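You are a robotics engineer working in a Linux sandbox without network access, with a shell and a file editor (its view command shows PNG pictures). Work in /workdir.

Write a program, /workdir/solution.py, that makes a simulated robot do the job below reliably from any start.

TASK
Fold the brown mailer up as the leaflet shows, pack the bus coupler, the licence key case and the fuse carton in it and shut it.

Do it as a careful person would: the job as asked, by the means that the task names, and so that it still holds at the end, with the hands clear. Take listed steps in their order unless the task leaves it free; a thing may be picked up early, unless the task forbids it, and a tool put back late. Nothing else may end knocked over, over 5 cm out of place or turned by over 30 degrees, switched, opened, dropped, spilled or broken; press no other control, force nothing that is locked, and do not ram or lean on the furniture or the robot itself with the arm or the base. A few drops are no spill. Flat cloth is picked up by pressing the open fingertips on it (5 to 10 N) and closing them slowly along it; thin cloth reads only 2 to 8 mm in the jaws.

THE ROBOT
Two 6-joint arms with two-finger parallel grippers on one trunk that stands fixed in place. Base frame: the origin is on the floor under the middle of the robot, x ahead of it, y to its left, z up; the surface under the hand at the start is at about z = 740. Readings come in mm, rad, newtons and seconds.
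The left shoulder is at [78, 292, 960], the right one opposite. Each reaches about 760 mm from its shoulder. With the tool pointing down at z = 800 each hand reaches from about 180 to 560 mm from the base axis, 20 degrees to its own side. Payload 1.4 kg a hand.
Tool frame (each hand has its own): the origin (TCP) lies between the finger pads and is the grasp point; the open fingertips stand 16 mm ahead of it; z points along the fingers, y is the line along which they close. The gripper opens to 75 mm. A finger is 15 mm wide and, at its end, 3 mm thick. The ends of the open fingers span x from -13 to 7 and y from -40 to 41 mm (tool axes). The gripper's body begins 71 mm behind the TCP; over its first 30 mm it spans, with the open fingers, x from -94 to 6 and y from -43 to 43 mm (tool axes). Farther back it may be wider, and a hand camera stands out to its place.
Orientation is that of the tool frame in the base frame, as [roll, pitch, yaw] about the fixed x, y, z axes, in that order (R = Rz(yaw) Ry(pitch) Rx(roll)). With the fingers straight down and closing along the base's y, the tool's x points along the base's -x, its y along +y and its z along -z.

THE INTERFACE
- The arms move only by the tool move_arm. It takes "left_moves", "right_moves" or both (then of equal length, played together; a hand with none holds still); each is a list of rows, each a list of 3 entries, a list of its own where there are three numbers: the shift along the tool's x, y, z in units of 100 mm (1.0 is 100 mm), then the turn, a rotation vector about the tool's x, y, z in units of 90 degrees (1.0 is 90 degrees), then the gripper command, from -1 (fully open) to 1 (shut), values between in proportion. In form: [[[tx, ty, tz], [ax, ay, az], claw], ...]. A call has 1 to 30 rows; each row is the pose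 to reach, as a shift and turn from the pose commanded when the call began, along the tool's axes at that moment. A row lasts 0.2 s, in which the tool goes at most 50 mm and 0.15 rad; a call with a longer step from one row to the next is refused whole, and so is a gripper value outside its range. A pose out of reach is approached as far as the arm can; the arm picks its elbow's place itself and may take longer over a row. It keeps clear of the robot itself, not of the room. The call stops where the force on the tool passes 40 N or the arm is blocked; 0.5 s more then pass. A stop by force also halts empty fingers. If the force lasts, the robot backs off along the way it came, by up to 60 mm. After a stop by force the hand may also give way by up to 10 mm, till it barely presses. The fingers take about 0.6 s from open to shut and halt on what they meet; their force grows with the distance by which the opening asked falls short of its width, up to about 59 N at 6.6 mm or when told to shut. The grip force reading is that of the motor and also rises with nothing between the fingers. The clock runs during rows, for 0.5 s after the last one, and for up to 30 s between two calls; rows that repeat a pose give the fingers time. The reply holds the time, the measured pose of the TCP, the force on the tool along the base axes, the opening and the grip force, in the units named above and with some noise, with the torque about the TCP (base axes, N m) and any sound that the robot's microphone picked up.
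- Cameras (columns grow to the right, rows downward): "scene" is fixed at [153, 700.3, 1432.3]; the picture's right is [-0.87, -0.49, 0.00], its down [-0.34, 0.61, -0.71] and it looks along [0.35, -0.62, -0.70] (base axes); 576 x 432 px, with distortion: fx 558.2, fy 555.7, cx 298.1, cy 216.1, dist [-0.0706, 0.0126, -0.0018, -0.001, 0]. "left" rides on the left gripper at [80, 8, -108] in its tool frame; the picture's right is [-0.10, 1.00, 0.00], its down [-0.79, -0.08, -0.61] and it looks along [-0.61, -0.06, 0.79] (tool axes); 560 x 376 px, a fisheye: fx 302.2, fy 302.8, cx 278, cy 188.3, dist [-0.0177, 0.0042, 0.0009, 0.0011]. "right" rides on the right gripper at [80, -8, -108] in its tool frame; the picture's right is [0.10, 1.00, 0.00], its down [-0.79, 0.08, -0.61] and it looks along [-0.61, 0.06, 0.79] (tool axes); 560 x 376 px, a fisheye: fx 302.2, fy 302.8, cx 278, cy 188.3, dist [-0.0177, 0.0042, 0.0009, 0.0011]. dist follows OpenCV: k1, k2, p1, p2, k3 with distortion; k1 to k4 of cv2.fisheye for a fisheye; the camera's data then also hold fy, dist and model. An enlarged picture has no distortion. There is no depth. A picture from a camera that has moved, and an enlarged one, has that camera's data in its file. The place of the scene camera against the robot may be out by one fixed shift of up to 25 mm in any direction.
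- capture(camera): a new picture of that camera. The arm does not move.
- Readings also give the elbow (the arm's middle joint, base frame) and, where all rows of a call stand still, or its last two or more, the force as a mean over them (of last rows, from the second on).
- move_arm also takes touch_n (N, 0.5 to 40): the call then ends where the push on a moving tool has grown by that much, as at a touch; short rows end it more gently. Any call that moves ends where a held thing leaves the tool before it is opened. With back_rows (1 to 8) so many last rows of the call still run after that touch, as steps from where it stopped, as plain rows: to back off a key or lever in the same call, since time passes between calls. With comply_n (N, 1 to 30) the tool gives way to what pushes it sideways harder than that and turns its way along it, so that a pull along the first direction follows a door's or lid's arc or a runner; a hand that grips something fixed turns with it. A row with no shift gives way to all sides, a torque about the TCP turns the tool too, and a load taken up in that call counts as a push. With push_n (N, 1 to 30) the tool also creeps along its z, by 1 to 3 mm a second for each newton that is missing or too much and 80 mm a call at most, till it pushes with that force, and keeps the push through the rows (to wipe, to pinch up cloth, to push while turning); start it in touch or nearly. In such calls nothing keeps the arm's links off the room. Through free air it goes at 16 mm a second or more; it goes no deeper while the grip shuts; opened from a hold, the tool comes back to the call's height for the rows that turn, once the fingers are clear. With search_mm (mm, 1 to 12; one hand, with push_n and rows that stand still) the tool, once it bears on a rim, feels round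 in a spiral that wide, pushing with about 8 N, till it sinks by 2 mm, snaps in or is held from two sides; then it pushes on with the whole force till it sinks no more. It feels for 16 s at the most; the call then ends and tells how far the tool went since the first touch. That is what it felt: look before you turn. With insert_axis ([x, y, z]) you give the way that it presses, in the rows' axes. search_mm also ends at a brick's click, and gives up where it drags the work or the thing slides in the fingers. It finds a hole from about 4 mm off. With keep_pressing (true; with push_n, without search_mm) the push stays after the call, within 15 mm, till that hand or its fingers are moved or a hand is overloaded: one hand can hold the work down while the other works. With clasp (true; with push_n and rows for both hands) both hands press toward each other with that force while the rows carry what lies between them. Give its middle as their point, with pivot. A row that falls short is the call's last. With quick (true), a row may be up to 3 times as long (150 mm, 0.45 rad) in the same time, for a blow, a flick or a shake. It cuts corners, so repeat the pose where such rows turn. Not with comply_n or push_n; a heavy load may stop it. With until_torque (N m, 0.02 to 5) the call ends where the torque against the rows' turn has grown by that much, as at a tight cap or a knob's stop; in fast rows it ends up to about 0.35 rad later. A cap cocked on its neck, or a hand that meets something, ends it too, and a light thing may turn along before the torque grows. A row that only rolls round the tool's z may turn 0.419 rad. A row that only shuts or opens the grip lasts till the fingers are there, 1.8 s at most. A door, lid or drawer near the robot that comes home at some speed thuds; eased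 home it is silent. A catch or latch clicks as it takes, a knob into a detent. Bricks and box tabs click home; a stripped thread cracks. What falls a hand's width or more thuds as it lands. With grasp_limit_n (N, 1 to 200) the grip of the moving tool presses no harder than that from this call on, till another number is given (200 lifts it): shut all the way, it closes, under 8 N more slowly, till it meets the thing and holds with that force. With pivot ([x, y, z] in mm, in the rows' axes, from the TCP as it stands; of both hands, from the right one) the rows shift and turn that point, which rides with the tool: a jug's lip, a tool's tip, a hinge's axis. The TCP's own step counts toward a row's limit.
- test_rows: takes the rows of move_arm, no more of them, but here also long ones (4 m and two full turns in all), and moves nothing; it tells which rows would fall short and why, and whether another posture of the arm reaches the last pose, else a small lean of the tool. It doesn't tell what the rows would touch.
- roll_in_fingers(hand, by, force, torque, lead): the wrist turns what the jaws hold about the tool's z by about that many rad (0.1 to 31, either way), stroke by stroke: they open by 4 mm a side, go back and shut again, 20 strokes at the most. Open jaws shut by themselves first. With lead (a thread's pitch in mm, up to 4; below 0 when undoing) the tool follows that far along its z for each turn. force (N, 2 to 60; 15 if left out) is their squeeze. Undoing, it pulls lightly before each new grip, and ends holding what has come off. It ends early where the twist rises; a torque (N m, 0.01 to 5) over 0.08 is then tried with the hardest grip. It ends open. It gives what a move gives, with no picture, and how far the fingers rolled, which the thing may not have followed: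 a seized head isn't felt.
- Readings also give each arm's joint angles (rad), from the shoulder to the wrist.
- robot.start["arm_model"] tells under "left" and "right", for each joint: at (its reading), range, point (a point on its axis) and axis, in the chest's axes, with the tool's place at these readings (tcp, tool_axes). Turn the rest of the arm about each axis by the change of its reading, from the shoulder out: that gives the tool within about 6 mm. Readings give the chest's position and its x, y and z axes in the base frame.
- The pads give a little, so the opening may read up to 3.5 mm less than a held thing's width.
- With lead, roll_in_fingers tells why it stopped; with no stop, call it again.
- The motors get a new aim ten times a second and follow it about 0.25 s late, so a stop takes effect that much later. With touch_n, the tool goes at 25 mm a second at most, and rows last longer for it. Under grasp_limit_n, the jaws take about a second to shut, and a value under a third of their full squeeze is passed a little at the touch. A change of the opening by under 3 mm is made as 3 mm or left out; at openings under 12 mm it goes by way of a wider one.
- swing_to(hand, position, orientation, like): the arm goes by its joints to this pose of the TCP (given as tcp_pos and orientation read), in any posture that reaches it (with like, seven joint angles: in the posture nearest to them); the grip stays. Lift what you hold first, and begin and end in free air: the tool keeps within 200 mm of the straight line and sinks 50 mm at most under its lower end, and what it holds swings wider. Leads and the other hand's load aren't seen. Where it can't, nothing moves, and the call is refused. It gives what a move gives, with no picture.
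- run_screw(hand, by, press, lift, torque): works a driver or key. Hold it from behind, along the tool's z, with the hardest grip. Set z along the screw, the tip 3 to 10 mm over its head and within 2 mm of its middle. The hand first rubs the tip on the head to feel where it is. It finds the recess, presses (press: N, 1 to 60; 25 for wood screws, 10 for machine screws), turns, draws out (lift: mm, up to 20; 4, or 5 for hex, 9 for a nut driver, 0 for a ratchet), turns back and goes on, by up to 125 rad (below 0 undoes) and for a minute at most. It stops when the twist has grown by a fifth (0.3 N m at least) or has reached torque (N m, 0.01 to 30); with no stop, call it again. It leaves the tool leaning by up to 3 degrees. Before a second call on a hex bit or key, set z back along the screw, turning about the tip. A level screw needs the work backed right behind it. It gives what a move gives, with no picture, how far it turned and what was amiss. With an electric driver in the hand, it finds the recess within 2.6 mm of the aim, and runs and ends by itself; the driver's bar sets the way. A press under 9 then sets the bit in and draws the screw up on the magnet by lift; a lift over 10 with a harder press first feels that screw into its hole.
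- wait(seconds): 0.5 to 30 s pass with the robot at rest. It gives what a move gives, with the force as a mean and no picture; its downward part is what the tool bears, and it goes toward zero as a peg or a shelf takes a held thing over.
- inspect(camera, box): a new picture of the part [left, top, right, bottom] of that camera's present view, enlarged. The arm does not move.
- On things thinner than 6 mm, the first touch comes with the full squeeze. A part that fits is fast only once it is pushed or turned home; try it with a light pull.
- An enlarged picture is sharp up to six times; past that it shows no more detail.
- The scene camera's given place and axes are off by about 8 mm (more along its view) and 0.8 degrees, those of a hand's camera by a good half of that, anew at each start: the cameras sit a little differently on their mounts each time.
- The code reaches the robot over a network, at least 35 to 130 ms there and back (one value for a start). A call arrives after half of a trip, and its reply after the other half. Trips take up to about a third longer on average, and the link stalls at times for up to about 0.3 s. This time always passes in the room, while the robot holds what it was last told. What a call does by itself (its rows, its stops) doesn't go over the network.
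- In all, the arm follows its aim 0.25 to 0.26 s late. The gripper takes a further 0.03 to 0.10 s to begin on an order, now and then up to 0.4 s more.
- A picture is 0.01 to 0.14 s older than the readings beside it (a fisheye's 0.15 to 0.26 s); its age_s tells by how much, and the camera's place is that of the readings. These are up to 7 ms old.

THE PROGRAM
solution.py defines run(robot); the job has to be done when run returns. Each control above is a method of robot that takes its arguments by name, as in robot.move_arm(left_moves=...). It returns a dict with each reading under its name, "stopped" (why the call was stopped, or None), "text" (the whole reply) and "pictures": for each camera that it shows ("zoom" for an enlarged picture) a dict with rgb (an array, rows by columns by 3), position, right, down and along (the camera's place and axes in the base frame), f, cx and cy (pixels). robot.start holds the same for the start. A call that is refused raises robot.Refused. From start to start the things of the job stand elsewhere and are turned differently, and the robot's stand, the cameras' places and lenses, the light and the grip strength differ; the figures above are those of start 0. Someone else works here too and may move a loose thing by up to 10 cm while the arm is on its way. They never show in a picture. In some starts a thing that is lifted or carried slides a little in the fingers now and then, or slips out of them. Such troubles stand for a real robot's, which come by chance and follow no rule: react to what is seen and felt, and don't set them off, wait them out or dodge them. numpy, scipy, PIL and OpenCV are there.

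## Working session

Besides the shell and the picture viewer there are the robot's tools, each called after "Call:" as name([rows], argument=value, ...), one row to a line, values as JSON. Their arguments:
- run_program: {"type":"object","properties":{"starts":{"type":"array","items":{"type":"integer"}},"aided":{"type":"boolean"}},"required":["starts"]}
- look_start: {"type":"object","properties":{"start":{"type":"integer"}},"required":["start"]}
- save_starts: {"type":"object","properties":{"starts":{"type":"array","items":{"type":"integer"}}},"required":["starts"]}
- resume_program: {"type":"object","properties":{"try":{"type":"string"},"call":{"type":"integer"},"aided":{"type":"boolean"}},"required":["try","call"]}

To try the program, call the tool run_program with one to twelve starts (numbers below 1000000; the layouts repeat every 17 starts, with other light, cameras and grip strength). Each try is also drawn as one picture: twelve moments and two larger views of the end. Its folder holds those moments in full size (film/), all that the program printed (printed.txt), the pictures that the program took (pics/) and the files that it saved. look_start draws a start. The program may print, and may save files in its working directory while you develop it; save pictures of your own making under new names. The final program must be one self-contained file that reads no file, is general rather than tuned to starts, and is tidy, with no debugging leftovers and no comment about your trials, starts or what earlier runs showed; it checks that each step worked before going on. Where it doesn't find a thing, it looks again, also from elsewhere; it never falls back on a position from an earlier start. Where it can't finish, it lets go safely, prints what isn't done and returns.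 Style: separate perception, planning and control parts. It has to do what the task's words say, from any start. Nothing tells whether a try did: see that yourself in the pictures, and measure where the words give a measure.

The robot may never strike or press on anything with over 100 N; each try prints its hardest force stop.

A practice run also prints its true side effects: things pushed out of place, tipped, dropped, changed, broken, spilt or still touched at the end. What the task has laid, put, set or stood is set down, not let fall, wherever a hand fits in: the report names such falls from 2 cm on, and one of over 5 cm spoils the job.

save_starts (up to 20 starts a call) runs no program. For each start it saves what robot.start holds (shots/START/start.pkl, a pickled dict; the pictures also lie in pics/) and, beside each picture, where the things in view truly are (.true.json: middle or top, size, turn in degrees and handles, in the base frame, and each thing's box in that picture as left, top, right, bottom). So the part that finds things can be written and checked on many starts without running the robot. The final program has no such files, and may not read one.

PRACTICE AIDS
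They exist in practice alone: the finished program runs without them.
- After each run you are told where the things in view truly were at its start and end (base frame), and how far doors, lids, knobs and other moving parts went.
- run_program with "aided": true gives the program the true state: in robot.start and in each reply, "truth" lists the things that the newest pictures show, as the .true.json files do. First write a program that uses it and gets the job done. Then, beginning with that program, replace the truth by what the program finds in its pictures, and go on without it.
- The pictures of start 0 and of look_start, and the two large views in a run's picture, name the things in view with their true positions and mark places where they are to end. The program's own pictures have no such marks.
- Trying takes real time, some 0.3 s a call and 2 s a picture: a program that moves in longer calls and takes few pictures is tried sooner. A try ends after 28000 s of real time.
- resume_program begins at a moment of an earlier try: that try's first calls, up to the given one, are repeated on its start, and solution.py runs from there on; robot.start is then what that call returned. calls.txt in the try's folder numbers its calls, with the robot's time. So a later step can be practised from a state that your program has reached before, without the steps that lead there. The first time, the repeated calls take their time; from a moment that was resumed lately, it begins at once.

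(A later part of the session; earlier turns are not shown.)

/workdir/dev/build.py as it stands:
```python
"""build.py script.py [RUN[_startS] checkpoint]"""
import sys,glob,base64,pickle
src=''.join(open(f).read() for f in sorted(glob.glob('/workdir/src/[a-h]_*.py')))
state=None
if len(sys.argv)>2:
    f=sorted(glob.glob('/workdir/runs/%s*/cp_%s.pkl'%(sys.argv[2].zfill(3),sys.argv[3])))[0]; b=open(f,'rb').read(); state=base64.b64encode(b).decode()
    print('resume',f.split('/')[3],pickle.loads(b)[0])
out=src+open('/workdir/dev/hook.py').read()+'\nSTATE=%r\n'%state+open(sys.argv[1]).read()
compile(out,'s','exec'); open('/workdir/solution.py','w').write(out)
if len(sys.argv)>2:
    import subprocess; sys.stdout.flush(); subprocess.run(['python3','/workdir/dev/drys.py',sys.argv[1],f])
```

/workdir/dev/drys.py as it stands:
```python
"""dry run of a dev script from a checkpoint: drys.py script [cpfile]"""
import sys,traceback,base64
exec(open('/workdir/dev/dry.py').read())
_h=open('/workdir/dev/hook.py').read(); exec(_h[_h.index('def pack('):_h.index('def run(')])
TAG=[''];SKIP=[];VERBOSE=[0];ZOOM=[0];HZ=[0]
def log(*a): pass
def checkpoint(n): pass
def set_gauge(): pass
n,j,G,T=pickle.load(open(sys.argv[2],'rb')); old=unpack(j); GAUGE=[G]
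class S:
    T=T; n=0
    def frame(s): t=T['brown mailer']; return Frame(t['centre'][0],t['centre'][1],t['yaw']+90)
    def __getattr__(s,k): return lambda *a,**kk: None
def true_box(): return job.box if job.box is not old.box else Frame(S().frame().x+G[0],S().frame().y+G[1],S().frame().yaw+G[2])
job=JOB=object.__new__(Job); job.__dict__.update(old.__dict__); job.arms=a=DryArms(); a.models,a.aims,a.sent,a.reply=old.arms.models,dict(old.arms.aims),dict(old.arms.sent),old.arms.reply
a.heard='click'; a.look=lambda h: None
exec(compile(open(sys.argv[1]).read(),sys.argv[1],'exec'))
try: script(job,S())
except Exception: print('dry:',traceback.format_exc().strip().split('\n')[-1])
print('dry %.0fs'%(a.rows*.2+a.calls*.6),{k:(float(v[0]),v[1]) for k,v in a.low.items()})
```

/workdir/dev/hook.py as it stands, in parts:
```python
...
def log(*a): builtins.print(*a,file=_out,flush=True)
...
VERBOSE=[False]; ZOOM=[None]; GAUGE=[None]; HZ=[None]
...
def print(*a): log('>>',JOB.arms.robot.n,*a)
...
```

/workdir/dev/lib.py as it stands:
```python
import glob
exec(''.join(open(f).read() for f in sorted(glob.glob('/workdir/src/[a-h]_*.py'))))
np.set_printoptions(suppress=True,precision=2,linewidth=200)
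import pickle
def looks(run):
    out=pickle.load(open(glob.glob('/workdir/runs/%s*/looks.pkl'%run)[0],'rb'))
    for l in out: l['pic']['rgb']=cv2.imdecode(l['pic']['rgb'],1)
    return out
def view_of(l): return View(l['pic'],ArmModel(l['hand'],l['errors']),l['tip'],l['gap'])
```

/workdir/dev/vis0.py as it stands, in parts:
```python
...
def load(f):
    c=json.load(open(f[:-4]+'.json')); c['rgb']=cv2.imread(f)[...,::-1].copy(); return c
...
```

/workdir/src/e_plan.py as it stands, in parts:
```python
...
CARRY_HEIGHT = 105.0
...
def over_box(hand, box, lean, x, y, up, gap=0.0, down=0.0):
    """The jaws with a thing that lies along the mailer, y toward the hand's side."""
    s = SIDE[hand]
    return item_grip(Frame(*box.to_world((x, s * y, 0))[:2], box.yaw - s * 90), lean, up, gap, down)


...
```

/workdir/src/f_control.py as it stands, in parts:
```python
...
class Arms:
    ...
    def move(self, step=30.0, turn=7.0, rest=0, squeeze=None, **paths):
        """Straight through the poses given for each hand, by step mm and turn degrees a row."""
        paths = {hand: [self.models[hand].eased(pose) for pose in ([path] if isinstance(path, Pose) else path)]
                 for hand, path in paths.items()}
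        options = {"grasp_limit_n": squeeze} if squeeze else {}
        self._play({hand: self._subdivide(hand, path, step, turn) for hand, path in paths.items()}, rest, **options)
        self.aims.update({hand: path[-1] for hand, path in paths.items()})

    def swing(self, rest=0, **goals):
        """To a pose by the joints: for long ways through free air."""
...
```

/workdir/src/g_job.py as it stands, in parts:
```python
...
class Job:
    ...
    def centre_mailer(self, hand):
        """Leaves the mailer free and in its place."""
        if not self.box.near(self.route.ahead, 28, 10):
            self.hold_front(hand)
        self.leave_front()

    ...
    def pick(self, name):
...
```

View /workdir/runs/081_start31/film.png

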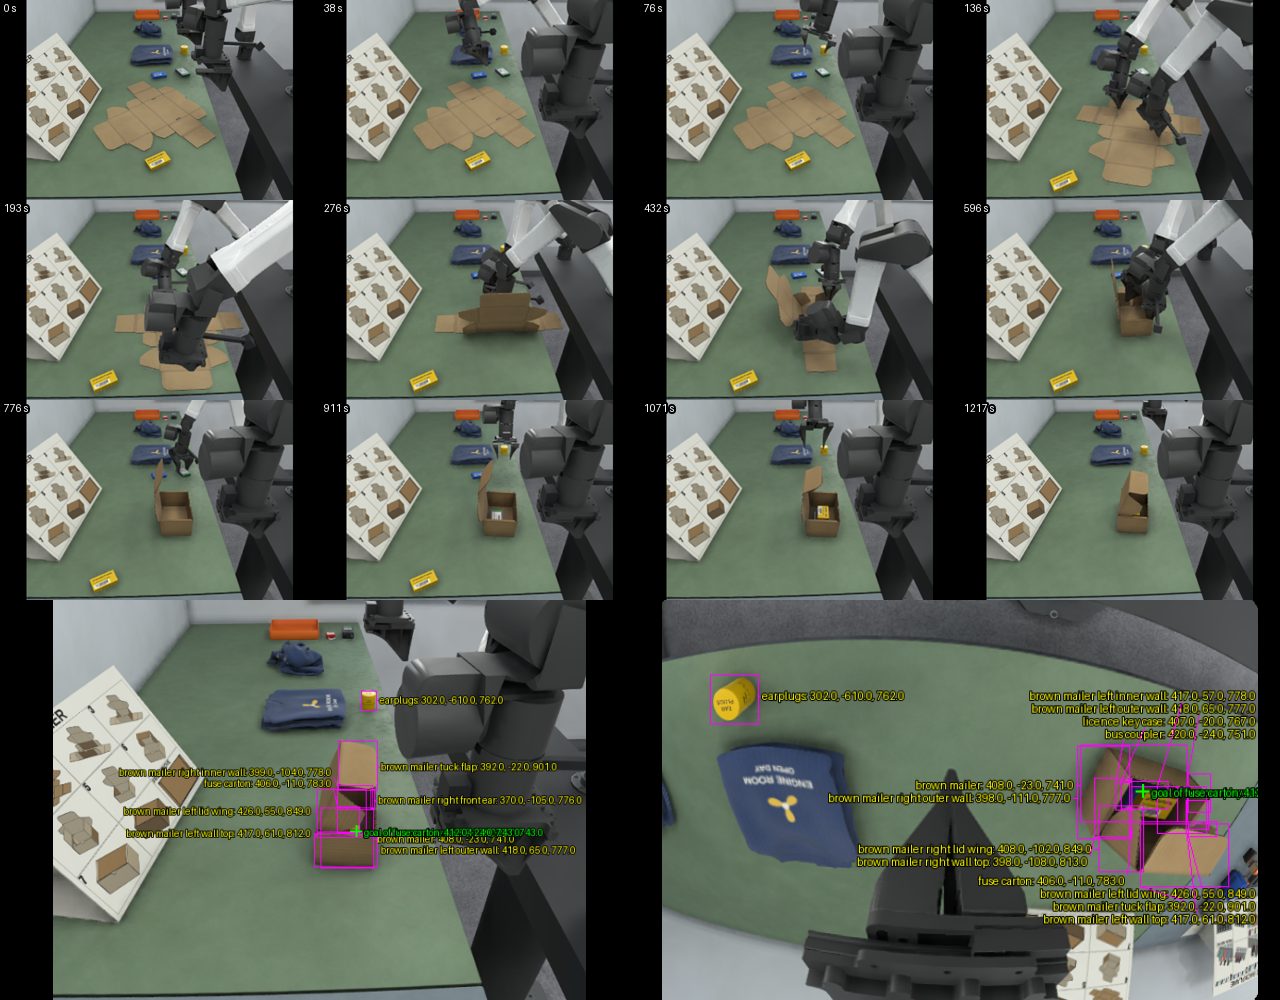

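```bash
cd /workdir; python3 dev/lg.py 081_start31 305 330 B | cut -c1-150; echo; python3 dev/lg.py 081_start31 345 362 B | cut -c1-150; python3 - <<'E'
import pickle,numpy as np
L=pickle.load(open('/workdir/runs/081_start31/log.pkl','rb'))
for n,r in L:
    if 308<=n<=326 or 345<=n<=360 or 383<=n<=400:
        T={t['name']:t for t in r.get('truth',[])}
        c=T.get('bus coupler')
        if c: print(n,np.round(c['centre']),c['yaw'],c['tilt'],np.round(r['right_tcp_pos']),np.round(np.array(c['centre'])-r['right_tcp_pos']),r['right_gripper_width'],r['right_grip_force'])
E
```

```text
305  l[-55 47 44] F[0 0 -1] g2 | B=91 | [0 0] 0 
306  l[-65 50 41] F[0 0 0] g45 | B=91 | [0 0] 0 
307  l[-68 149 158] F[0 0 1] g45 | B=91 | [0 0] 0 
308  |  | [0 0] 0 
309  |  | [0 0] 0 
311  |  | [0 0] 0 
312  |  | [0 0] 0 
313  |  | [0 0] 0 
314  |  | [0 0] 0 
315  |  | [0 0] 0 
316  |  | [0 0] 0 
317  r[-14 -251 104] F[0 0 1] g46 | B=91 | [0 0] 0 
318  r[-1 0 98] F[0 0 1] g46 | B=91 | [0 0] 0 
319  r[28 20 56] F[ 0 0 -11] g46 | B=91 | [ 3 -1] 2 tilt 13
320  r[20 16 24] F[-1 -1 -6] g46 | B=84 | [ 4 -2] 2 tilt 13
321  r[17 15 117] F[0 0 2] g46 | B=84 | [-5  0] -3 tilt 4
322  r[-31 -249 114] F[0 0 1] g46 | B=84 | [-5  0] -3 
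323  |  | [-5  0] -3 
324  |  | [-5  0] -3 
325  |  | [-5  0] -3 
326  |  | [-5  0] -3 
327  |  | [-5  0] -3 
328  |  | [-5  0] -3 
329  |  | [-5  0] -3 
330  r[ 1 -230 190] F[0 0 0] g75 | B=84 | [-5  0] -3 

346  |  | [0 0] 0 
347  |  | [0 0] 0 
349  |  | [0 0] 0 
350  |  | [0 0] 0 
351  |  | [0 0] 0 
352  |  | [0 0] 0 
353  |  | [0 0] 0 
354  |  | [0 0] 0 
355  r[-15 -252 104] F[0 0 1] g46 | B=84 | [0 0] 0 
356  r[-5 -2 98] F[-1 0 1] g46 | B=84 | [0 0] 0 
357  r[7 7 30] F[0 0 -3] g46 | B=84 | [-1  0] -1 tilt 11
358  r[8 8 20] F[0 0 -6] g46 | B=84 | [-1  1] -2 tilt 11
359  r[ 6 5 119] F[0 0 2] g46 | B=84 | [-13   0] -3 tilt 4
360  r[-35 -251 114] F[0 0 1] g46 | B=84 | [-12   0] -2 
361  |  | [-12   0] -2 
362  |  | [-12   0] -2 
308 [ 336. -365.  748.] 114.0 0 [ 265. -332.  992.] [  71.  -33. -244.] 0.0 39.5
309 [ 336. -365.  748.] 114.0 0 [ 340. -367.  868.] [  -4.    2. -120.] 74.8 0.0
311 [ 336. -365.  748.] 114.0 0 [ 336. -370.  817.] [  0.   5. -69.] 71.8 0.1
312 [ 336. -365.  748.] 114.0 0 [ 335. -370.  799.] [  1.   5. -51.] 71.8 0.1
313 [ 336. -365.  748.] 114.0 0 [ 337. -370.  782.] [ -1.   5. -34.] 71.8 0.0
314 [ 336. -365.  748.] 114.0 0 [ 336. -370.  763.] [  0.   5. -15.] 71.8 0.0
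315 [ 336. -365.  748.] 114.0 0 [ 334. -370.  762.] [  2.   5. -14.] 45.5 21.4
316 [ 333. -365.  849.] 114.0 1 [ 333. -370.  864.] [  0.   5. -15.] 45.5 21.1
317 [ 407. -265.  850.] -89.0 1 [ 409. -260.  864.] [ -2.  -5. -14.] 45.5 21.5
318 [407. -13. 841.] -88.0 1 [407.  -4. 858.] [ -0.  -9. -17.] 45.5 21.3
319 [439.   7. 801.] -89.0 9 [435.  18. 817.] [  4. -11. -16.] 45.5 21.5
320 [431.   2. 768.] -88.0 6 [427.  13. 784.] [  4. -11. -16.] 45.5 21.5
321 [426.   2. 860.] -88.0 5 [424.  12. 878.] [  2. -10. -18.] 45.5 21.2
322 [ 390. -263.  859.] -89.0 1 [ 392. -259.  873.] [ -2.  -4. -14.] 45.5 21.6
323 [ 334. -363.  850.] 114.0 1 [ 333. -369.  864.] [  1.   6. -14.] 45.5 21.5
324 [ 333. -364.  748.] 114.0 1 [ 332. -370.  763.] [  1.   6. -15.] 45.5 21.8
325 [ 333. -364.  748.] 114.0 1 [ 332. -369.  763.] [  1.   5. -15.] 45.5 21.5
326 [ 333. -364.  748.] 114.0 1 [ 332. -369.  763.] [  1.   5. -15.] 45.5 21.5
346 [ 334. -364.  748.] 114.0 0 [ 262. -334.  992.] [  72.  -30. -244.] 0.0 42.8
347 [ 334. -364.  748.] 114.0 0 [ 333. -365.  867.] [   1.    1. -119.] 74.8 0.0
349 [ 334. -364.  748.] 114.0 0 [ 333. -370.  818.] [  1.   6. -70.] 71.8 0.0
350 [ 334. -364.  748.] 114.0 0 [ 334. -370.  799.] [ -0.   6. -51.] 71.8 0.0
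351 [ 334. -364.  748.] 114.0 0 [ 333. -372.  782.] [  1.   8. -34.] 71.8 0.1
352 [ 334. -364.  748.] 114.0 0 [ 334. -370.  762.] [ -0.   6. -14.] 71.8 0.0
353 [ 334. -364.  748.] 114.0 0 [ 333. -369.  761.] [  1.   5. -13.] 45.5 22.3
354 [ 329. -364.  851.] 114.0 1 [ 329. -370.  864.] [  0.   6. -14.] 45.5 21.4
355 [ 388. -266.  851.] -91.0 1 [ 390. -262.  864.] [ -2.  -4. -13.] 45.5 21.6
356 [398. -17. 842.] -91.0 1 [398.  -7. 858.] [ -0. -10. -16.] 45.5 21.5
357 [413.  -8. 775.] -91.0 4 [410.   4. 790.] [  3. -12. -15.] 45.5 22.2
358 [415.  -7. 765.] -91.0 4 [412.   5. 780.] [  3. -12. -15.] 45.5 21.2
359 [409. -10. 862.] -91.0 3 [409.   1. 879.] [  0. -11. -17.] 45.5 21.5
360 [ 368. -266.  861.] -91.0 1 [ 370. -261.  874.] [ -2.  -5. -12.] 45.5 21.7
384 [ 330. -362.  748.] 114.0 0 [ 264. -335.  994.] [  66.  -27. -246.] 0.0 42.7
385 [ 330. -362.  748.] 114.0 0 [ 330. -363.  868.] [  -0.    1. -120.] 75.0 0.1
387 [ 330. -362.  748.] 114.0 0 [ 332. -368.  816.] [ -2.   6. -68.] 72.0 0.1
388 [ 330. -362.  748.] 114.0 0 [ 332. -368.  798.] [ -2.   6. -50.] 72.0 0.0
389 [ 330. -362.  748.] 114.0 0 [ 329. -368.  781.] [  1.   6. -33.] 72.0 0.0
390 [ 330. -362.  748.] 114.0 0 [ 331. -368.  763.] [ -1.   6. -15.] 72.0 0.0
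391 [ 331. -362.  748.] 114.0 0 [ 330. -368.  762.] [  1.   6. -14.] 45.5 21.0
392 [ 328. -362.  847.] 114.0 1 [ 328. -368.  861.] [  0.   6. -14.] 45.5 20.0
393 [ 365. -267.  849.] -94.0 1 [ 366. -262.  863.] [ -1.  -5. -14.] 45.5 21.3
394 [387. -16. 844.] -93.0 1 [387.  -6. 860.] [ -0. -10. -16.] 45.5 21.0
395 [398.  -9. 772.] -94.0 3 [396.   3. 789.] [  2. -12. -17.] 45.5 20.4
396 [399.  -8. 763.] -93.0 4 [397.   3. 779.] [  2. -11. -16.] 45.5 21.0
397 [400.  -8. 758.] -93.0 10 [398.   4. 780.] [  2. -12. -22.] 52.5 0.1
398 [396.  -7. 751.] -94.0 0 [362.  -3. 865.] [  34.   -4. -114.] 52.5 0.0
399 [396.  -7. 751.] -94.0 0 [ 349. -261.  888.] [  47.  254. -137.] 52.5 0.1
400 [396.  -7. 751.] -94.0 0 [ 401. -248.  947.] [  -5.  241. -196.] 74.5 0.1
```

```bash
cd /workdir; python3 dev/lg.py 081_start31 519 548 B,L,T,F,llw,rlw | cut -c1-170; echo;  python3 dev/lg.py 081_start17 430 458 B,L,T,F,llw,rlw | cut -c1-170
```

```text
519  | llw=84 rlw=87 | [0 0] 0 
520  r[48 -78 230] F[0 0 0] g55 | B=90 F=89 L=1 T=68 llw=84 rlw=87 | [0 0] 0 
521  r[47 -20 216] F[0 0 -1] g55 | B=90 L=1 T=68 llw=84 rlw=87 | [0 0] 0 
522  r[38 -20 184] F[0 0 0] g58 | B=90 L=2 T=77 llw=84 rlw=87 | [0 0] 0 
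523  r[31 -20 169] F[0 0 0] g58 | B=90 L=5 T=92 llw=84 rlw=87 | [0 0] 0 
524  r[22 -20 160] F[0 0 -1] g58 | B=90 L=10 T=98 llw=84 rlw=87 | [0 0] 0 
525  r[11 -17 148] F[0 0 -1] g52 | B=91 F=89 L=10 T=108 llw=84 rlw=87 | [0 0] 0 
526  r[ 9 -17 147] F[0 1 -2] g48 | B=91 F=89 L=10 T=110 llw=84 rlw=87 | [0 0] 0 
527  r[ 3 -16 141] F[-1 2 -4] g46 | B=91 F=89 L=16 T=113 llw=84 rlw=87 | [-1  1] 0 
528  r[-2 -14 130] F[-1 1 -5] g46 | B=91 F=89 L=23 T=119 llw=84 rlw=87 | [-1  1] 0 
529  r[-2 -12 123] F[-1 1 -6] g46 | B=91 F=89 L=23 T=127 llw=84 rlw=87 | [-2  1] 0 
530  r[-1 -12 118] F[-2 0 -6] g46 | B=91 F=89 L=23 T=132 llw=85 rlw=87 | [-2  1] 0 
531  r[-1 -11 113] F[-2 0 -5] g48 | B=91 F=89 L=23 T=136 llw=85 rlw=87 | [-3  1] 0 
532  r[-7 -10 103] F[-2 0 -5] g49 | B=91 F=89 L=23 T=135 llw=85 rlw=87 | [-14   2] 0 
533  r[-8 -10 98] F[-2 -1 -5] g50 | B=91 F=89 L=24 T=132 llw=85 rlw=87 | [-14   2] 0 tilt 2
534  l[-34 109 182] F[0 -2 -1] g0 r[-12 -12 95] F[-1 -1 -5] g50 | B=91 F=89 L=26 T=132 llw=86 rlw=87 | [-20   0] 0 
535  l[-21 52 138] F[3 -9 -8] g0 r[-8 -28 91] F[-2 2 -5] g50 | B=91 F=89 L=30 T=132 llw=87 rlw=87 | [-14 -16] -5 
536  l[-22 46 133] F[ 4 -10 -13] g0 r[-7 -34 89] F[-3 3 -5] g51 | B=91 F=89 L=32 T=132 llw=89 rlw=88 | [-12 -23] -5 
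537  l[-25 49 107] F[2 -3 -5] g0 r[-8 -37 87] F[-1 0 1] g75 | B=91 F=89 L=32 T=78 llw=88 rlw=88 | [ -4 -26] -12 
538  l[-23 49 107] F[1 -3 -4] g0 r[-39 -122 145] F[0 0 0] g75 | F=89 L=30 T=75 llw=87 rlw=88 | [ -2 -26] -12 
539  l[-27 52 68] F[0 -2 -8] g0 r[-39 -122 145] F[0 0 0] g75 | F=89 L=17 T=75 llw=84 rlw=88 | [  1 -28] -15 
540  l[-28 52 68] F[0 -2 -8] g0 r[-82 -128 129] F[0 0 0] g0 | F=89 T=75 llw=84 rlw=88 | [  1 -28] -15 
541  l[-28 52 68] F[0 -1 -8] g0 r[-77 -27 60] F[0 1 -3] g0 | F=89 T=103 llw=84 | [  1 -28] -14 
542  l[-28 52 68] F[0 -1 -8] g0 r[-42 -26 63] F[1 1 -1] g0 | F=89 T=105 llw=84 | [ 16 -24] -6 
543  l[-28 52 68] F[0 -1 -8] g0 r[-73 -27 56] F[-1 0 0] g0 | F=89 T=95 llw=84 | [ 16 -24] -6 
544  l[-28 52 68] F[0 -1 -8] g0 r[-81 -128 128] F[0 -1 1] g0 | F=89 L=20 T=78 llw=84 rlw=88 | [ 16 -24] -6 
545  l[-26 49 86] F[0 1 1] g0 r[-81 -128 128] F[0 -1 1] g0 | F=89 L=20 T=78 llw=84 rlw=88 | [ 16 -24] -6 
546  l[-41 107 168] F[0 0 0] g0 r[-81 -128 128] F[0 -1 1] g0 | F=89 T=78 llw=84 rlw=88 | [ 16 -24] -6 
547  | T=78 llw=84 rlw=88 | [ 16 -24] -6 
548  r[ 4 -228 190] F[0 0 0] g75 | B=91 F=89 L=20 T=78 llw=84 rlw=88 | [ 16 -24] -6 

430  | llw=89 rlw=87 | [0 0] 0 
431  r[48 -80 230] F[0 0 0] g55 | B=89 F=88 L=1 T=74 llw=89 rlw=87 | [0 0] 0 
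432  r[49 -19 216] F[0 0 0] g55 | B=89 L=1 T=74 llw=89 rlw=87 | [0 0] 0 
433  r[40 -20 184] F[0 0 0] g61 | B=89 L=1 T=77 llw=89 rlw=87 | [0 0] 0 
434  r[31 -20 171] F[0 0 -1] g61 | B=89 L=6 T=89 llw=89 rlw=87 | [0 0] 0 
435  r[22 -19 159] F[0 0 -1] g58 | B=89 L=8 T=100 llw=89 rlw=87 | [0 0] 0 
436  r[14 -18 150] F[0 0 -1] g53 | B=89 L=8 T=108 llw=89 rlw=87 | [0 0] 0 
437  r[ 8 -18 145] F[-1 0 -2] g48 | B=91 F=88 L=11 T=112 llw=89 rlw=87 | [0 0] 0 
438  r[ 3 -17 139] F[-1 1 -3] g45 | B=91 F=88 L=15 T=116 llw=89 rlw=87 | [-4  0] 0 
439  r[-6 -16 127] F[-1 1 -4] g46 | B=91 F=88 L=23 T=121 llw=89 rlw=87 | [-6  1] 0 
440  r[-12 -16 117] F[-1 1 -4] g47 | B=91 F=88 L=30 T=124 llw=89 rlw=87 | [-8  1] -1 
441  r[-15 -17 108] F[0 0 -5] g47 | B=91 F=88 L=37 T=126 llw=89 rlw=88 | [-8  1] -1 
442  r[-19 -16 100] F[0 0 -5] g47 | B=91 F=88 L=44 T=127 llw=89 rlw=88 | [-8  1] -1 
443  r[-20 -17 92] F[0 0 -5] g50 | B=91 F=88 L=50 T=126 llw=89 rlw=88 | [-7  1] 0 
444  r[-19 -18 87] F[0 0 -5] g50 | B=91 F=88 L=55 T=127 llw=89 rlw=89 | [-7  1] 0 
445  l[-29 107 179] F[0 0 0] g0 r[-20 -18 87] F[1 0 -5] g50 | B=91 F=88 L=55 T=127 llw=89 rlw=89 | [-7  1] 0 
446  l[-17 49 122] F[0 -1 0] g0 r[-20 -18 87] F[1 0 -5] g50 | B=91 F=88 L=55 T=127 llw=89 rlw=89 | [-7  1] 0 
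447  l[-16 49 104] F[0 0 -3] g0 r[-24 -19 83] F[1 0 -5] g50 | F=88 L=63 T=122 llw=89 rlw=89 | [-7  0] -1 
448  l[-16 50 103] F[0 -1 -2] g0 r[-25 -20 82] F[0 0 0] g75 | F=83 L=64 T=106 llw=89 rlw=89 | [-6  0] 0 
449  l[-16 50 103] F[0 -1 -2] g0 r[-49 -110 140] F[0 0 1] g75 | F=83 L=64 T=102 llw=89 rlw=89 | [-7  0] 0 
450  l[-24 52 67] F[0 -1 -7] g0 r[-49 -110 140] F[0 0 1] g75 | B=91 F=83 L=92 T=88 llw=89 | [-7  0] 0 
451  l[-24 52 68] F[0 -1 -8] g0 r[-82 -129 129] F[0 0 1] g0 | B=91 F=83 L=92 T=88 llw=89 | [-7  0] 0 
452  l[-24 51 68] F[0 -1 -7] g0 r[-74 -29 57] F[0 0 -1] g0 | F=83 L=92 T=88 llw=89 | [-7  0] 0 
453  l[-22 52 68] F[0 -1 -7] g0 r[-52 -31 58] F[2 1 -1] g0 | F=89 L=92 T=88 llw=89 | [1 4] 6 
454  l[-22 52 68] F[0 -1 -7] g0 r[-75 -30 53] F[0 -1 1] g0 | F=89 L=92 T=88 llw=89 | [1 4] 6 
455  l[-22 52 68] F[0 -1 -7] g0 r[-80 -128 129] F[0 0 1] g0 | B=91 F=89 L=92 T=88 llw=89 | [1 4] 6 
456  l[-25 49 85] F[0 1 1] g0 r[-80 -128 128] F[0 0 1] g0 | B=91 F=89 L=92 T=88 llw=89 | [1 4] 6 
457  l[-40 106 165] F[-1 2 1] g0 r[-80 -128 128] F[0 0 1] g0 | llw=89 rlw=89 | [1 4] 6 
458  | llw=89 | [1 4] 6 
```

```bash
cd /workdir; python3 - <<'E'
import pickle,numpy as np
from scipy.spatial.transform import Rotation
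np.set_printoptions(precision=1,suppress=True,linewidth=200)
L=pickle.load(open('/workdir/runs/081_start31/log.pkl','rb'))
for n,r in L:
    if n in (318,319,320,356,357,358,394,395,396):
        T={t['name']:t for t in r.get('truth',[])}
        R=Rotation.from_euler('xyz',r['right_orientation']).as_matrix()
        print(n,'lean %.0f'%np.degrees(np.arccos(-R[2,2])),r['right_force'],r['right_moment'],[(k[13:],np.round(t['centre']).astype(int).tolist()) for k,t in T.items() if k in('brown mailer','brown mailer front wall','brown mailer back wall','brown mailer right outer wall','brown mailer left outer wall','brown mailer lid')])
import glob
for d in sorted(glob.glob('/workdir/runs/081_*')):
    s=[]
    for n,r in pickle.load(open(d+'/log.pkl','rb')):
        for h in ('left','right'):
            p=r[h+'_tcp_pos']
            if abs(p[0]-400)<50 and abs(p[1])<30 and 38<r[h+'_gripper_width']<47 and r[h+'_grip_force']>10 and p[2]<830:
                R=Rotation.from_euler('xyz',r[h+'_orientation']).as_matrix(); T={t['name']:t for t in r.get('truth',[])}
                s.append('%s%d:%.0f/t%s'%(h[0],n,np.degrees(np.arccos(-R[2,2])),T.get('brown mailer',{}).get('tilt')))
    print(d[-2:],*s)
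E
cat dev/clear.py | head -50
```

```text
318 lean 15 [-0.3, 0.8, -1.6] [0.03, -0.06, -0.03] [('', [408, -7, 741]), ('lid', [457, -6, 862]), ('back wall', [459, -5, 777]), ('front wall', [355, -9, 777]), ('right outer wall', [411, -96, 777])]
319 lean 22 [1.0, 0.2, 4.3] [0.17, -0.33, 0.0] [('', [412, -8, 753]), ('back wall', [470, -4, 776]), ('lid', [479, -4, 861]), ('front wall', [369, -11, 800]), ('left outer wall', [415, 81, 788])]
320 lean 20 [4.0, 4.0, 3.2] [-0.03, 0.0, 0.03] [('', [413, -9, 753]), ('back wall', [475, -4, 775]), ('front wall', [369, -12, 799]), ('left outer wall', [414, 80, 788]), ('right outer wall', [427, -96, 788])]
356 lean 15 [-3.2, -2.7, -0.7] [0.06, -0.04, -0.04] [('', [403, -8, 741]), ('lid', [469, -9, 862]), ('front wall', [350, -7, 777]), ('back wall', [458, -9, 777]), ('right outer wall', [401, -97, 777])]
357 lean 18 [-2.4, -1.3, 2.1] [0.01, 0.01, -0.04] [('', [402, -7, 751]), ('back wall', [464, -9, 776]), ('front wall', [357, -5, 796]), ('left outer wall', [412, 81, 786]), ('right outer wall', [406, -96, 787])]
358 lean 18 [-0.9, -1.7, 2.7] [-0.01, 0.0, 0.01] [('', [402, -6, 752]), ('back wall', [463, -9, 775]), ('front wall', [357, -4, 797]), ('left outer wall', [413, 82, 787]), ('right outer wall', [404, -95, 787])]
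394 lean 15 [-4.6, -3.5, -0.7] [0.02, -0.01, -0.04] [('', [390, -8, 741]), ('lid', [456, -12, 862]), ('front wall', [336, -5, 777]), ('back wall', [445, -12, 777]), ('right outer wall', [384, -97, 777])]
395 lean 18 [-0.3, -0.4, 2.0] [-0.05, 0.03, -0.04] [('', [389, -7, 751]), ('back wall', [450, -12, 776]), ('front wall', [343, -3, 795]), ('left outer wall', [402, 81, 786]), ('right outer wall', [389, -96, 787])]
396 lean 18 [-0.8, -0.3, 3.5] [-0.05, 0.01, 0.02] [('', [388, -6, 750]), ('back wall', [449, -12, 776]), ('front wall', [342, -2, 793]), ('left outer wall', [402, 81, 785]), ('right outer wall', [386, -95, 785])]
17 r313:14/t3 r314:14/t0 r335:14/t0 r336:13/t0 l357:15/t0 l358:15/t0
18 r309:15/t3 r310:15/t0 r331:33/t0 r332:33/t0 l363:13/t0 l364:13/t0
19 r313:13/t3 r314:13/t0 r335:13/t0 r336:13/t0 l357:14/t0 l358:14/t0
20 r313:14/t4 r314:14/t0 r335:14/t0 r336:14/t0 l357:27/t0 l358:26/t0
21 r315:17/t2 r316:17/t0 r337:23/t0 r338:22/t0 l369:21/t0 l370:21/t0
22 r313:16/t3 r314:16/t0 r345:16/t0 r346:15/t0 l377:13/t0 l378:13/t0
23 r323:13/t3 r324:13/t0 r345:25/t0 r346:25/t0 l377:24/t0 l378:23/t0
26 r289:18/t3 r290:18/t0 r311:30/t0 r312:29/t0 l343:34/t0 l344:32/t0
27 r311:28/t4 r312:26/t0 r333:15/t0 r334:15/t0 l355:23/t0 l356:22/t0
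31 r319:22/t13 r320:20/t13 r357:18/t11 r358:18/t11 r395:18/t10 r396:18/t9 r417:17/t4 r418:17/t5 l439:34/t0 l440:33/t2
32 r301:33/t1 r302:33/t0 r333:27/t0 r334:27/t0 l365:15/t0 l366:14/t0
33 r303:15/t4 r304:15/t0 r325:15/t0 r326:15/t0 l347:20/t0 l348:19/t0
# offline clearance of the hand against the mailer model / other hand
from scipy.spatial import cKDTree
def hand_cloud(gap):
    P=[];tag=[]
    for up in list(range(0,30,3))+list(range(30,88,6)):
        xs=np.interp(up,(0,46,69,87),(-6,-45,-94,-94)); th=np.interp(up,(0,26,69,87),(2,6,23.5,23.5))
        for x in np.linspace(xs,6,max(3,int((6-xs)/7))):
            for s in (1,-1):
                for y in (gap/2,gap/2+th): P.append((x,s*y,-up)); tag.append('tip' if up<12 else 'finger%d'%up)
    for up in range(87,185,8):
        for x in np.linspace(-94,6,12):
            for y in np.linspace(-43,43,11):
                if (abs(y)==43 or x in(-94,6) or up==87) and (up<120 or np.hypot(x+44,y)<60): P.append((x,y,-up)); tag.append('body')
    for x in (6,20,35,50,60,70,80,90,100):
        for y in (-22,0,22):
            for up in (108,124,145):
                if x>=60 or (up==124): P.append((x,y,-up)); tag.append('cam')
    return np.array(P,float),np.array(tag)
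def world_cloud(pose):
    P,t=hand_cloud(pose.gap); return pose.p+P@pose.R.T,t
_pp={}
for n,pn in PANELS.items():
    o=np.array(pn.outline); g=np.stack(np.meshgrid(np.arange(o[:,0].min(),o[:,0].max(),2.5),np.arange(o[:,1].min(),o[:,1].max(),2.5)),-1).reshape(-1,2)+.01
    g=np.vstack([g[inside(pn.outline,g)],rim_points(pn.outline,2.5)[0]]); _pp[n]=np.column_stack([g,np.full(len(g),1.5)])
def box_cloud(frame,angles,ignore=()):
    pl=fold(angles); N=[n for n in PANELS if not any(n.endswith(i) for i in ignore)]
    return frame.to_world(np.vstack([_pp[n]@pl[n][0].T+pl[n][1] for n in N])),np.concatenate([[n]*len(_pp[n]) for n in N])
def clear(pose,frame,angles,ignore=(),tip=False,other=None,hand=None):
    P,t=world_cloud(pose); B,n=box_cloud(frame,angles,ignore)
    k=np.ones(len(P),bool) if tip else t!='tip'
    d,i=cKDTree(B).query(P[k]); j=np.argmin(d); s='%4.0f %s-%s'%(d[j]-1.5,t[k][j],n[i[j]])
    s+=' table %.0f'%(P[t!='tip'][:,2].min()-TABLE_Z)
    if other is not None:
        Q,u=world_cloud(other); d,i=cKDTree(Q).query(P); j=np.argmin(d); s+=' | hands %.0f %s-%s'%(d[j],t[j],u[i[j]])
    if hand: s+=' | reach %.2f camx %.0f'%(ArmModel(hand).joints_for(pose)[1],(pose.p+pose.R@vec(80,0,-124))[0])
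    return s
def both(**k): 
    o={}
    for n,v in k.items():
        n=n.replace('_',' ')
        if n in PANELS: o[n]=v
        else: o['left '+n]=o['right '+n]=v
    return o
def draw(fn,scenes,size=330):
    """scenes: list of (frame, angles, poses); three orthographic views each"""
    im=np.full((size*len(scenes),size*3,3),255,np.uint8)
    for r,(f,a,poses) in enumerate(scenes):
        L=[(f.to_local(box_cloud(f,a)[0]),(60,110,170))]+[(f.to_local(world_cloud(p)[0]),c) for p,c in zip(poses,[(200,0,0),(0,140,0)])]
        for c,(i,j,o) in enumerate([(0,2,-120),(1,2,-120),(1,0,0)]):
            for P,col in L:
```

```bash
cd /workdir/dev; cat > s3.py <<'E'
def script(job,spy):
    job.centre_mailer('left'); job.pick('bus coupler')
    arms=job.arms; hand,_,lean=job.load
    at=lambda *p: over_box(hand,job.box,lean,*p)
    arms.swing(**{hand: at(-10, 250, CARRY_HEIGHT)})
    VERBOSE[0]=True; ZOOM[0]=((0,0,130),200,400)
    arms.move(**{hand: [at(-22, 160, CARRY_HEIGHT), at(-22, 0, CARRY_HEIGHT), at(-2, 0, 100)]})
    for z in (80,60,45,30,17): arms.move(step=15,**{hand:at(-2,0,z)})
E
python3 build.py s3.py 081_start31 roll_sides 2>&1 | head -1; cat t6.py
```

```text
resume 081_start31 304
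exec(open('/workdir/dev/t5.py').read().split("if __name__")[0])
ims=[]
for run in sys.argv[1].split(','):
  for l in eval('looks(run)[%s]'%sys.argv[2]):
    im=l['pic']['rgb'][:300,90:470].copy(); cv2.putText(im,'%s %d'%(run,l['n']),(5,15),0,.5,(255,255,255)); ims.append(im)
grid(ims,3,'/workdir/tmp/a.png',1.0)
```

Call:
resume_program(try="081_start31", call=304, aided=true)

```text
start 31: the program ran to its end; ended at 760 s after 26 calls; force stops 0; side effects: parcel coupler is still touched; parcel box lid is still touched; parcel box flap is still touched; picture: runs/082_start31/film.png
truly, at the start (base frame, mm): brown mailer middle [437.0, -77.0, 741.0], turned -55.0 degrees; bus coupler middle [336.0, -365.0, 748.0], turned 114.0 degrees; brown mailer inside top [440.0, -74.0, 743.0], turned -55.0 degrees; licence key case middle [458.0, -339.0, 748.0], turned -165.0 degrees; fuse carton middle [471.0, 195.0, 748.0], turned -151.0 degrees; brown mailer left inner wall middle [321.0, 87.0, 741.0], turned to -0.0 degrees (shut 90.0, open 0.0); brown mailer left wall top middle [343.0, 56.0, 741.0], turned to -0.0 degrees (shut 90.0, open 0.0); brown mailer left front ear middle [305.0, -38.0, 741.0], turned to -0.0 degrees (shut 90.0, open 0.0); brown mailer left outer wall middle [366.0, 25.0, 741.0], turned to -0.0 degrees (shut 90.0, open 0.0); brown mailer right front ear middle [429.0, -214.0, 741.0], turned to -0.0 degrees (shut 90.0, open 0.0); brown mailer front wall middle [366.0, -127.0, 741.0], turned to 0.0 degrees (shut 90.0, open 0.0); brown mailer left back ear middle [445.0, 61.0, 741.0], turned to 0.0 degrees (shut 90.0, open 0.0); brown mailer right outer wall middle [508.0, -178.0, 741.0], turned to -0.0 degrees (shut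 90.0, open 0.0); brown mailer back wall middle [508.0, -27.0, 741.0], turned to -0.0 degrees (shut 90.0, open 0.0); brown mailer right wall top middle [531.0, -210.0, 741.0], turned to -0.0 degrees (shut 90.0, open 0.0); brown mailer left lid wing middle [518.0, 106.0, 741.0], turned to 0.0 degrees (shut 90.0, open 0.0)
truly, at the end (base frame, mm): brown mailer middle [415.0, -9.0, 748.0], turned -85.0 degrees; bus coupler middle [438.0, 6.0, 795.0], turned -88.0 degrees; brown mailer inside top [419.0, -8.0, 749.0], turned -85.0 degrees; licence key case middle [458.0, -339.0, 748.0], turned -165.0 degrees; fuse carton middle [625.0, 263.0, 748.0], turned -151.0 degrees; brown mailer back wall middle [469.0, -4.0, 777.0], turned to 91.0 degrees (shut 90.0, open 0.0); brown mailer lid middle [478.0, -3.0, 862.0], turned to -0.6 degrees (shut 90.0, open 0.0); brown mailer left wall top middle [415.0, 77.0, 818.0], turned to 89.2 degrees (shut 90.0, open 0.0); brown mailer left inner wall middle [412.0, 73.0, 784.0], turned to 90.3 degrees (shut 90.0, open 0.0); brown mailer front wall middle [366.0, -13.0, 789.0], turned to 87.6 degrees (shut 90.0, open 0.0); brown mailer left back ear middle [439.0, 79.0, 778.0], turned to 89.5 degrees (shut 90.0, open 0.0); brown mailer left outer wall middle [411.0, 80.0, 783.0], turned to 89.6 degrees (shut 90.0, open 0.0); brown mailer left front ear middle [381.0, 74.0, 786.0], turned to 89.4 degrees (shut 90.0, open 0.0); brown mailer right inner wall middle [426.0, -89.0, 783.0], turned to 87.6 degrees (shut 90.0, open 0.0); brown mailer right wall top middle [431.0, -93.0, 818.0], turned to 91.8 degrees (shut 90.0, open 0.0); brown mailer right back ear middle [454.0, -90.0, 778.0], turned to 89.5 degrees (shut 90.0, open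 0.0)
truly, parts that move: brown mailer left inner wall turns from 90 (shut) to 0 (open) degrees: -0 at the start, -0 to 111.2 on the way, 90.3 at the end; brown mailer left wall top turns from 90 (shut) to 0 (open) degrees: -0 at the start, -0 to 92.2 on the way, 89.2 at the end; brown mailer left front ear turns from 90 (shut) to 0 (open) degrees: -0 at the start, -9.7 to 149 on the way, 89.4 at the end; brown mailer left outer wall turns from 90 (shut) to 0 (open) degrees: -0 at the start, -0 to 90.3 on the way, 89.6 at the end; brown mailer right front ear turns from 90 (shut) to 0 (open) degrees: -0 at the start, -9.7 to 150.9 on the way, 89.4 at the end; brown mailer front wall turns from 90 (shut) to 0 (open) degrees: 0 at the start, 0 to 139.8 on the way, 87.6 at the end; brown mailer left back ear turns from 90 (shut) to 0 (open) degrees: 0 at the start, -24.9 to 145.9 on the way, 89.5 at the end; brown mailer right outer wall turns from 90 (shut) to 0 (open) degrees: -0 at the start, -0 to 90.3 on the way, 89.6 at the end
```

```bash
cd /workdir; cat runs/082_start31/out.txt | cut -c1-200; ls runs/082_start31/pics | tail -12; python3 - <<'E'
import glob,cv2,numpy as np
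fs=sorted(glob.glob('/workdir/runs/082_start31/pics/*zoom*.png'))[-6:]
ims=[cv2.resize(cv2.imread(f),(560,420)) for f in fs]
cv2.imwrite('/workdir/tmp/a.png',np.vstack([np.hstack(ims[:3]),np.hstack(ims[3:6])]))
E
```

```text
318 r [-1  0 99] d[ 1  0 -3] F[-0.3 -0.2  1.1] g0/46 | B=91 F=88 liw=90 lwt=89 rfe=89 riw=88 row=90 rwt=92 | [ 1 -2  2] 0
321 r [-3  1 82] d[-1  1  1] F[ 0.1  0.1 -0.2] g0/46 | B=91 F=88 liw=90 low=90 lwt=89 rbe=90 rfe=89 riw=88 row=90 rwt=92 | [ 1 -2  1] 0
323 r [ 2  4 68] d[4 4 6] F[-0.1 -0.1 -1.7] g0/46 | B=91 F=88 liw=90 low=90 lwt=89 rbe=90 rfe=89 riw=88 row=90 rwt=92 | [ 2 -2  2] 0 tilt 1
325 r [11 10 64] d[13 10 18] F[-0.1 -0.1 -5.1] g0/46 | B=91 F=88 lbe=90 lfe=89 liw=90 low=90 lwt=89 L=2 riw=88 row=90 rwt=92 | [ 3 -2  5] 1 tilt 4
327 r [18 15 61] d[20 15 30] F[ 0.2  0.1 -8.5] g0/46 | B=91 F=88 lbe=90 lfe=89 liw=90 low=90 lwt=89 L=5 rbe=90 riw=88 rwt=92 | [ 4 -2  8] 1 tilt 7
329 r [26 21 52] d[28 21 33] F[-0.4 -0.3 -8.6] g0/46 | B=91 F=88 lbe=90 lfe=89 liw=90 low=90 lwt=89 rbe=90 riw=88 rwt=92 | [ 8 -4  8] 3 tilt 7
369_zoom.json
369_zoom.png
371_zoom.json
371_zoom.png
373_zoom.json
373_zoom.png
375_zoom.json
375_zoom.png
377_zoom.json
377_zoom.png
379_zoom.json
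379_zoom.png
```

View /workdir/tmp/a.png

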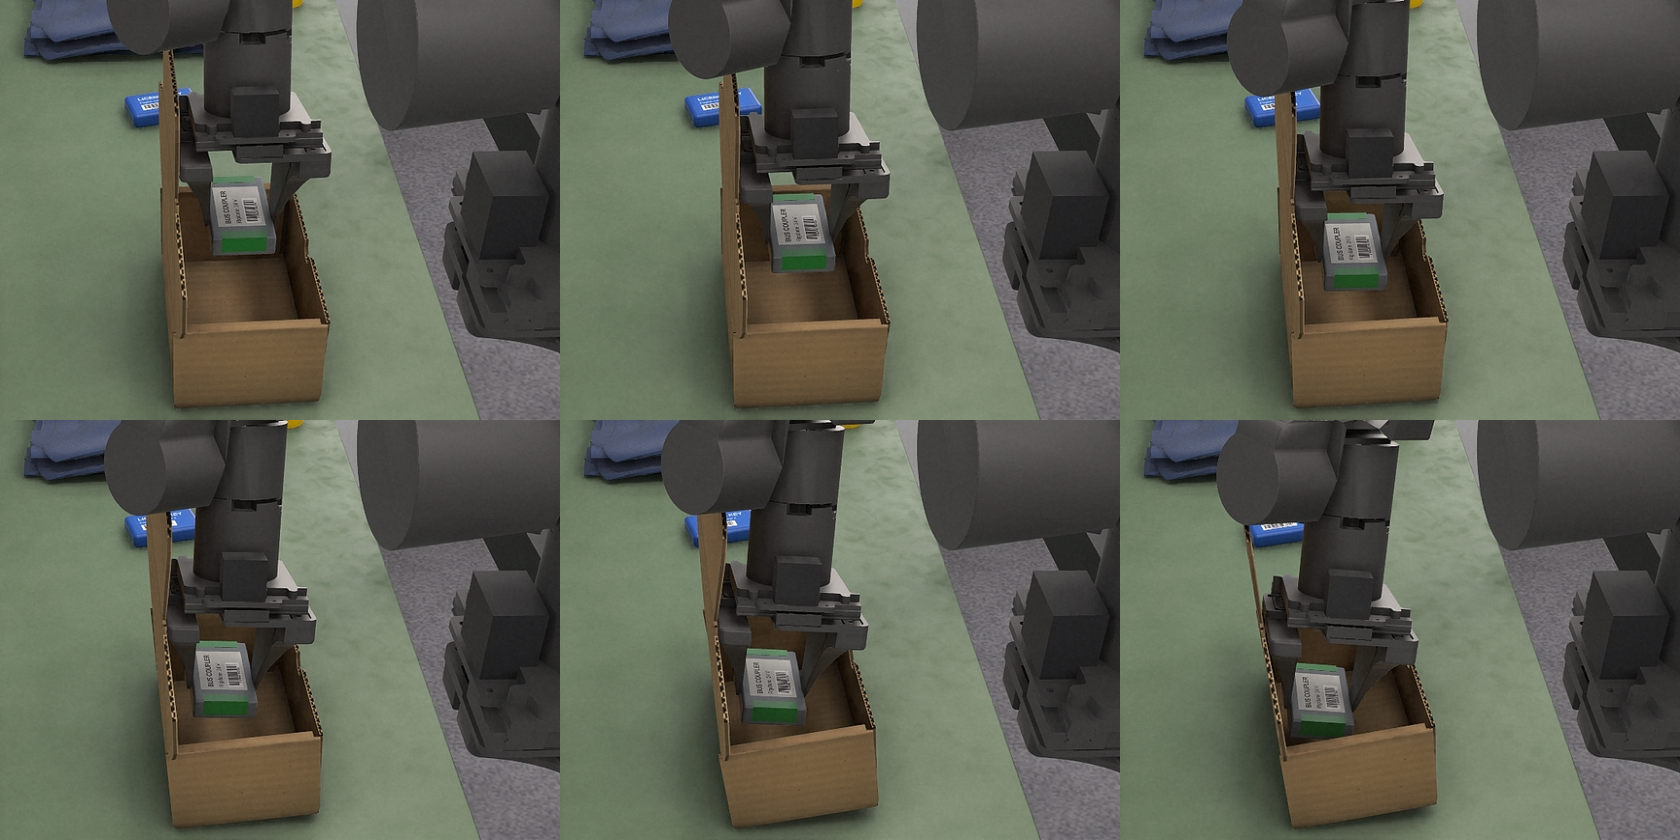

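```bash
cd /workdir; python3 - <<'E'
import pickle,numpy as np,glob
for d in sorted(glob.glob('/workdir/runs/081_*'))+sorted(glob.glob('/workdir/runs/080_*')):
    try: n0=pickle.load(open(d+'/cp_pack_things.pkl','rb'))[0]; n1=pickle.load(open(d+'/cp_fold_flaps.pkl','rb'))[0]
    except Exception: continue
    s=''
    L=pickle.load(open(d+'/log.pkl','rb'))
    for h in ('right','left'):
        A=[(t['now'],r[h+'_gripper_width'],r[h+'_grip_force']) for n,r in L if n0<=n<=n1 for t in r.get('truth',[]) if t['name']=='brown mailer %s lid wing'%h]
        m=max(A); s+=' %s max%.0f g%.1f f%.1f rest%.0f |'%(h[0],*m,A[-1][0])
    A=[t['now'] for n,r in L if n0<=n<=n1 for t in r.get('truth',[]) if t['name']=='brown mailer tuck flap']
    s+=' T %.0f %.0f | L'%(max(A),A[-1])
    A=[t['now'] for n,r in L if n1+2<n<=n1+14 for t in r.get('truth',[]) if t['name']=='brown mailer lid']
    print(d[-11:],s,*np.round(A).astype(int))
E
python3 dev/lg.py 081_start31 502 512 B,L,llw | cut -c1-150;  python3 dev/lg.py 081_start17 413 424 B,L,llw | cut -c1-150
```

```text
081_start17  r max149 g24.5 f0.4 rest87 | l max151 g24.0 f0.4 rest89 | T 126 74 | L 1 6 8 8 11 15 23 30 37 44 50 55
081_start18  r max149 g24.8 f0.6 rest87 | l max151 g24.2 f0.2 rest88 | T 119 69 | L 1 6 9 10 11 16 37 41 48 55 61 65
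081_start19  r max150 g24.4 f0.3 rest87 | l max152 g24.4 f0.9 rest89 | T 114 66 | L 2 6 10 10 12 17 32 37 45 53 60 65
081_start20  r max150 g24.4 f0.2 rest87 | l max152 g24.0 f0.5 rest90 | T 118 69 | L 2 5 9 9 10 15 28 35 45 54 62 66
081_start21  r max149 g23.8 f0.5 rest87 | l max150 g21.8 f0.8 rest86 | T 120 70 | L 1 5 9 9 10 17 22 31 38 46 52 58
081_start22  r max148 g24.9 f0.7 rest86 | l max148 g23.8 f0.5 rest87 | T 124 72 | L 1 5 9 9 10 16 29 36 44 50 55 60
081_start23  r max151 g22.0 f0.4 rest87 | l max151 g24.2 f0.8 rest89 | T 122 71 | L 1 5 9 10 12 16 27 38 47 59 65 68
081_start26  r max151 g24.8 f0.3 rest88 | l max150 g24.8 f0.7 rest88 | T 121 70 | L 2 6 10 10 11 15 25 34 44 50 58 63
081_start27  r max151 g24.0 f0.4 rest88 | l max150 g24.0 f0.4 rest88 | T 119 70 | L 2 5 10 11 13 16 30 38 46 56 63 67
081_start31  r max150 g24.8 f0.4 rest87 | l max150 g22.0 f1.5 rest84 | T 116 68 | L 2 5 10 10 10 16 23 23 23 23 23 24
081_start32  r max149 g24.1 f0.6 rest87 | l max149 g24.8 f0.3 rest88 | T 123 72 | L 2 6 9 9 11 17 28 35 42 51 58 62
081_start33  r max151 g24.8 f0.2 rest88 | l max150 g24.5 f0.3 rest88 | T 114 66 | L 1 5 10 13 13 16 27 35 43 52 62 67
080_start25  r max150 g24.3 f0.2 rest87 | l max147 g23.9 f0.4 rest86 | T 126 74 | L 2 6 12 10 12 19 30 39 51 59 65 69
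080_start27  r max153 g24.4 f0.3 rest90 | l max151 g24.5 f0.5 rest89 | T 124 73 | L 1 5 8 8 9 10 10 9 11 10 10 11
080_start28  r max154 g22.0 f0.2 rest88 | l max151 g24.0 f0.6 rest89 | T 128 75 | L 2 6 9 10 12 19 30 38 49 57 63 66
080_start29  r max146 g24.8 f0.1 rest86 | l max151 g24.8 f0.8 rest88 | T 130 76 | L 2 7 10 10 11 19 26 35 44 52 59 65
080_start30  r max151 g24.3 f0.6 rest88 | l max149 g24.3 f0.5 rest88 | T 125 72 | L 5 8 13 14 15 19 28 36 45 54 60 65
502  l[96 173 159] F[1 0 0] g52 r[-55 -44 43] F[ 1 0 -14] g2 | B=84 L=1 llw=0 | [0 0] 0 
503  l[98 120 128] F[1 -1 0] g52 r[-55 -44 43] F[ 1 0 -14] g2 | B=84 llw=1 | [0 0] 0 
504  l[39 43 129] F[0 -3 0] g22 r[-55 -44 43] F[ 1 0 -14] g2 | L=1 llw=150 | [0 0] 0 
506  l[40 104 126] F[1 0 0] g52 r[-55 -44 43] F[ 1 0 -14] g2 | llw=84 | [0 0] 0 
507  l[42 162 164] F[1 0 0] g52 r[-55 -45 43] F[ 1 0 -15] g2 | B=90 L=1 llw=84 | [0 0] 0 
508  r[-55 -45 43] F[ 1 0 -15] g2 | B=90 L=1 | [0 0] 0 
509  r[-55 -42 46] F[0 0 -1] g2 | B=90 L=1 | [0 0] 0 
510  r[-63 -46 41] F[0 0 1] g44 | B=90 L=1 | [0 0] 0 
511  r[-72 -145 160] F[0 0 0] g44 | B=90 L=1 llw=84 | [0 0] 0 
512  | llw=84 | [0 0] 0 
413  l[103 171 157] F[0 -1 0] g52 r[-56 -42 44] F[ 0 0 -15] g2 | B=86 L=1 llw=1 | [0 0] 0 
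414  l[103 114 126] F[1 0 0] g52 r[-56 -42 44] F[ 0 0 -15] g2 | B=86 llw=1 | [0 0] 0 
415  l[42 40 128] F[0 -2 0] g24 r[-56 -42 44] F[ 0 0 -15] g2 | L=-1 llw=151 | [0 0] 0 
417  l[47 101 126] F[0 1 0] g52 r[-56 -42 44] F[ 0 0 -15] g2 | L=1 llw=89 | [0 0] 0 
418  l[47 159 164] F[0 1 0] g52 r[-56 -42 44] F[ 0 0 -15] g2 | B=89 L=1 llw=89 | [0 0] 0 
419  r[-56 -42 44] F[ 0 0 -15] g2 | B=89 L=1 | [0 0] 0 
420  r[-55 -40 46] F[0 0 -1] g2 | B=89 L=1 | [0 0] 0 
421  r[-63 -43 42] F[0 0 1] g45 | B=89 L=1 | [0 0] 0 
422  r[-70 -141 158] F[0 0 1] g45 | B=89 L=1 llw=89 | [0 0] 0 
423  | llw=89 | [0 0] 0 
424  l[ 7 229 189] F[0 0 0] g75 | L=1 llw=89 | [0 0] 0 
```

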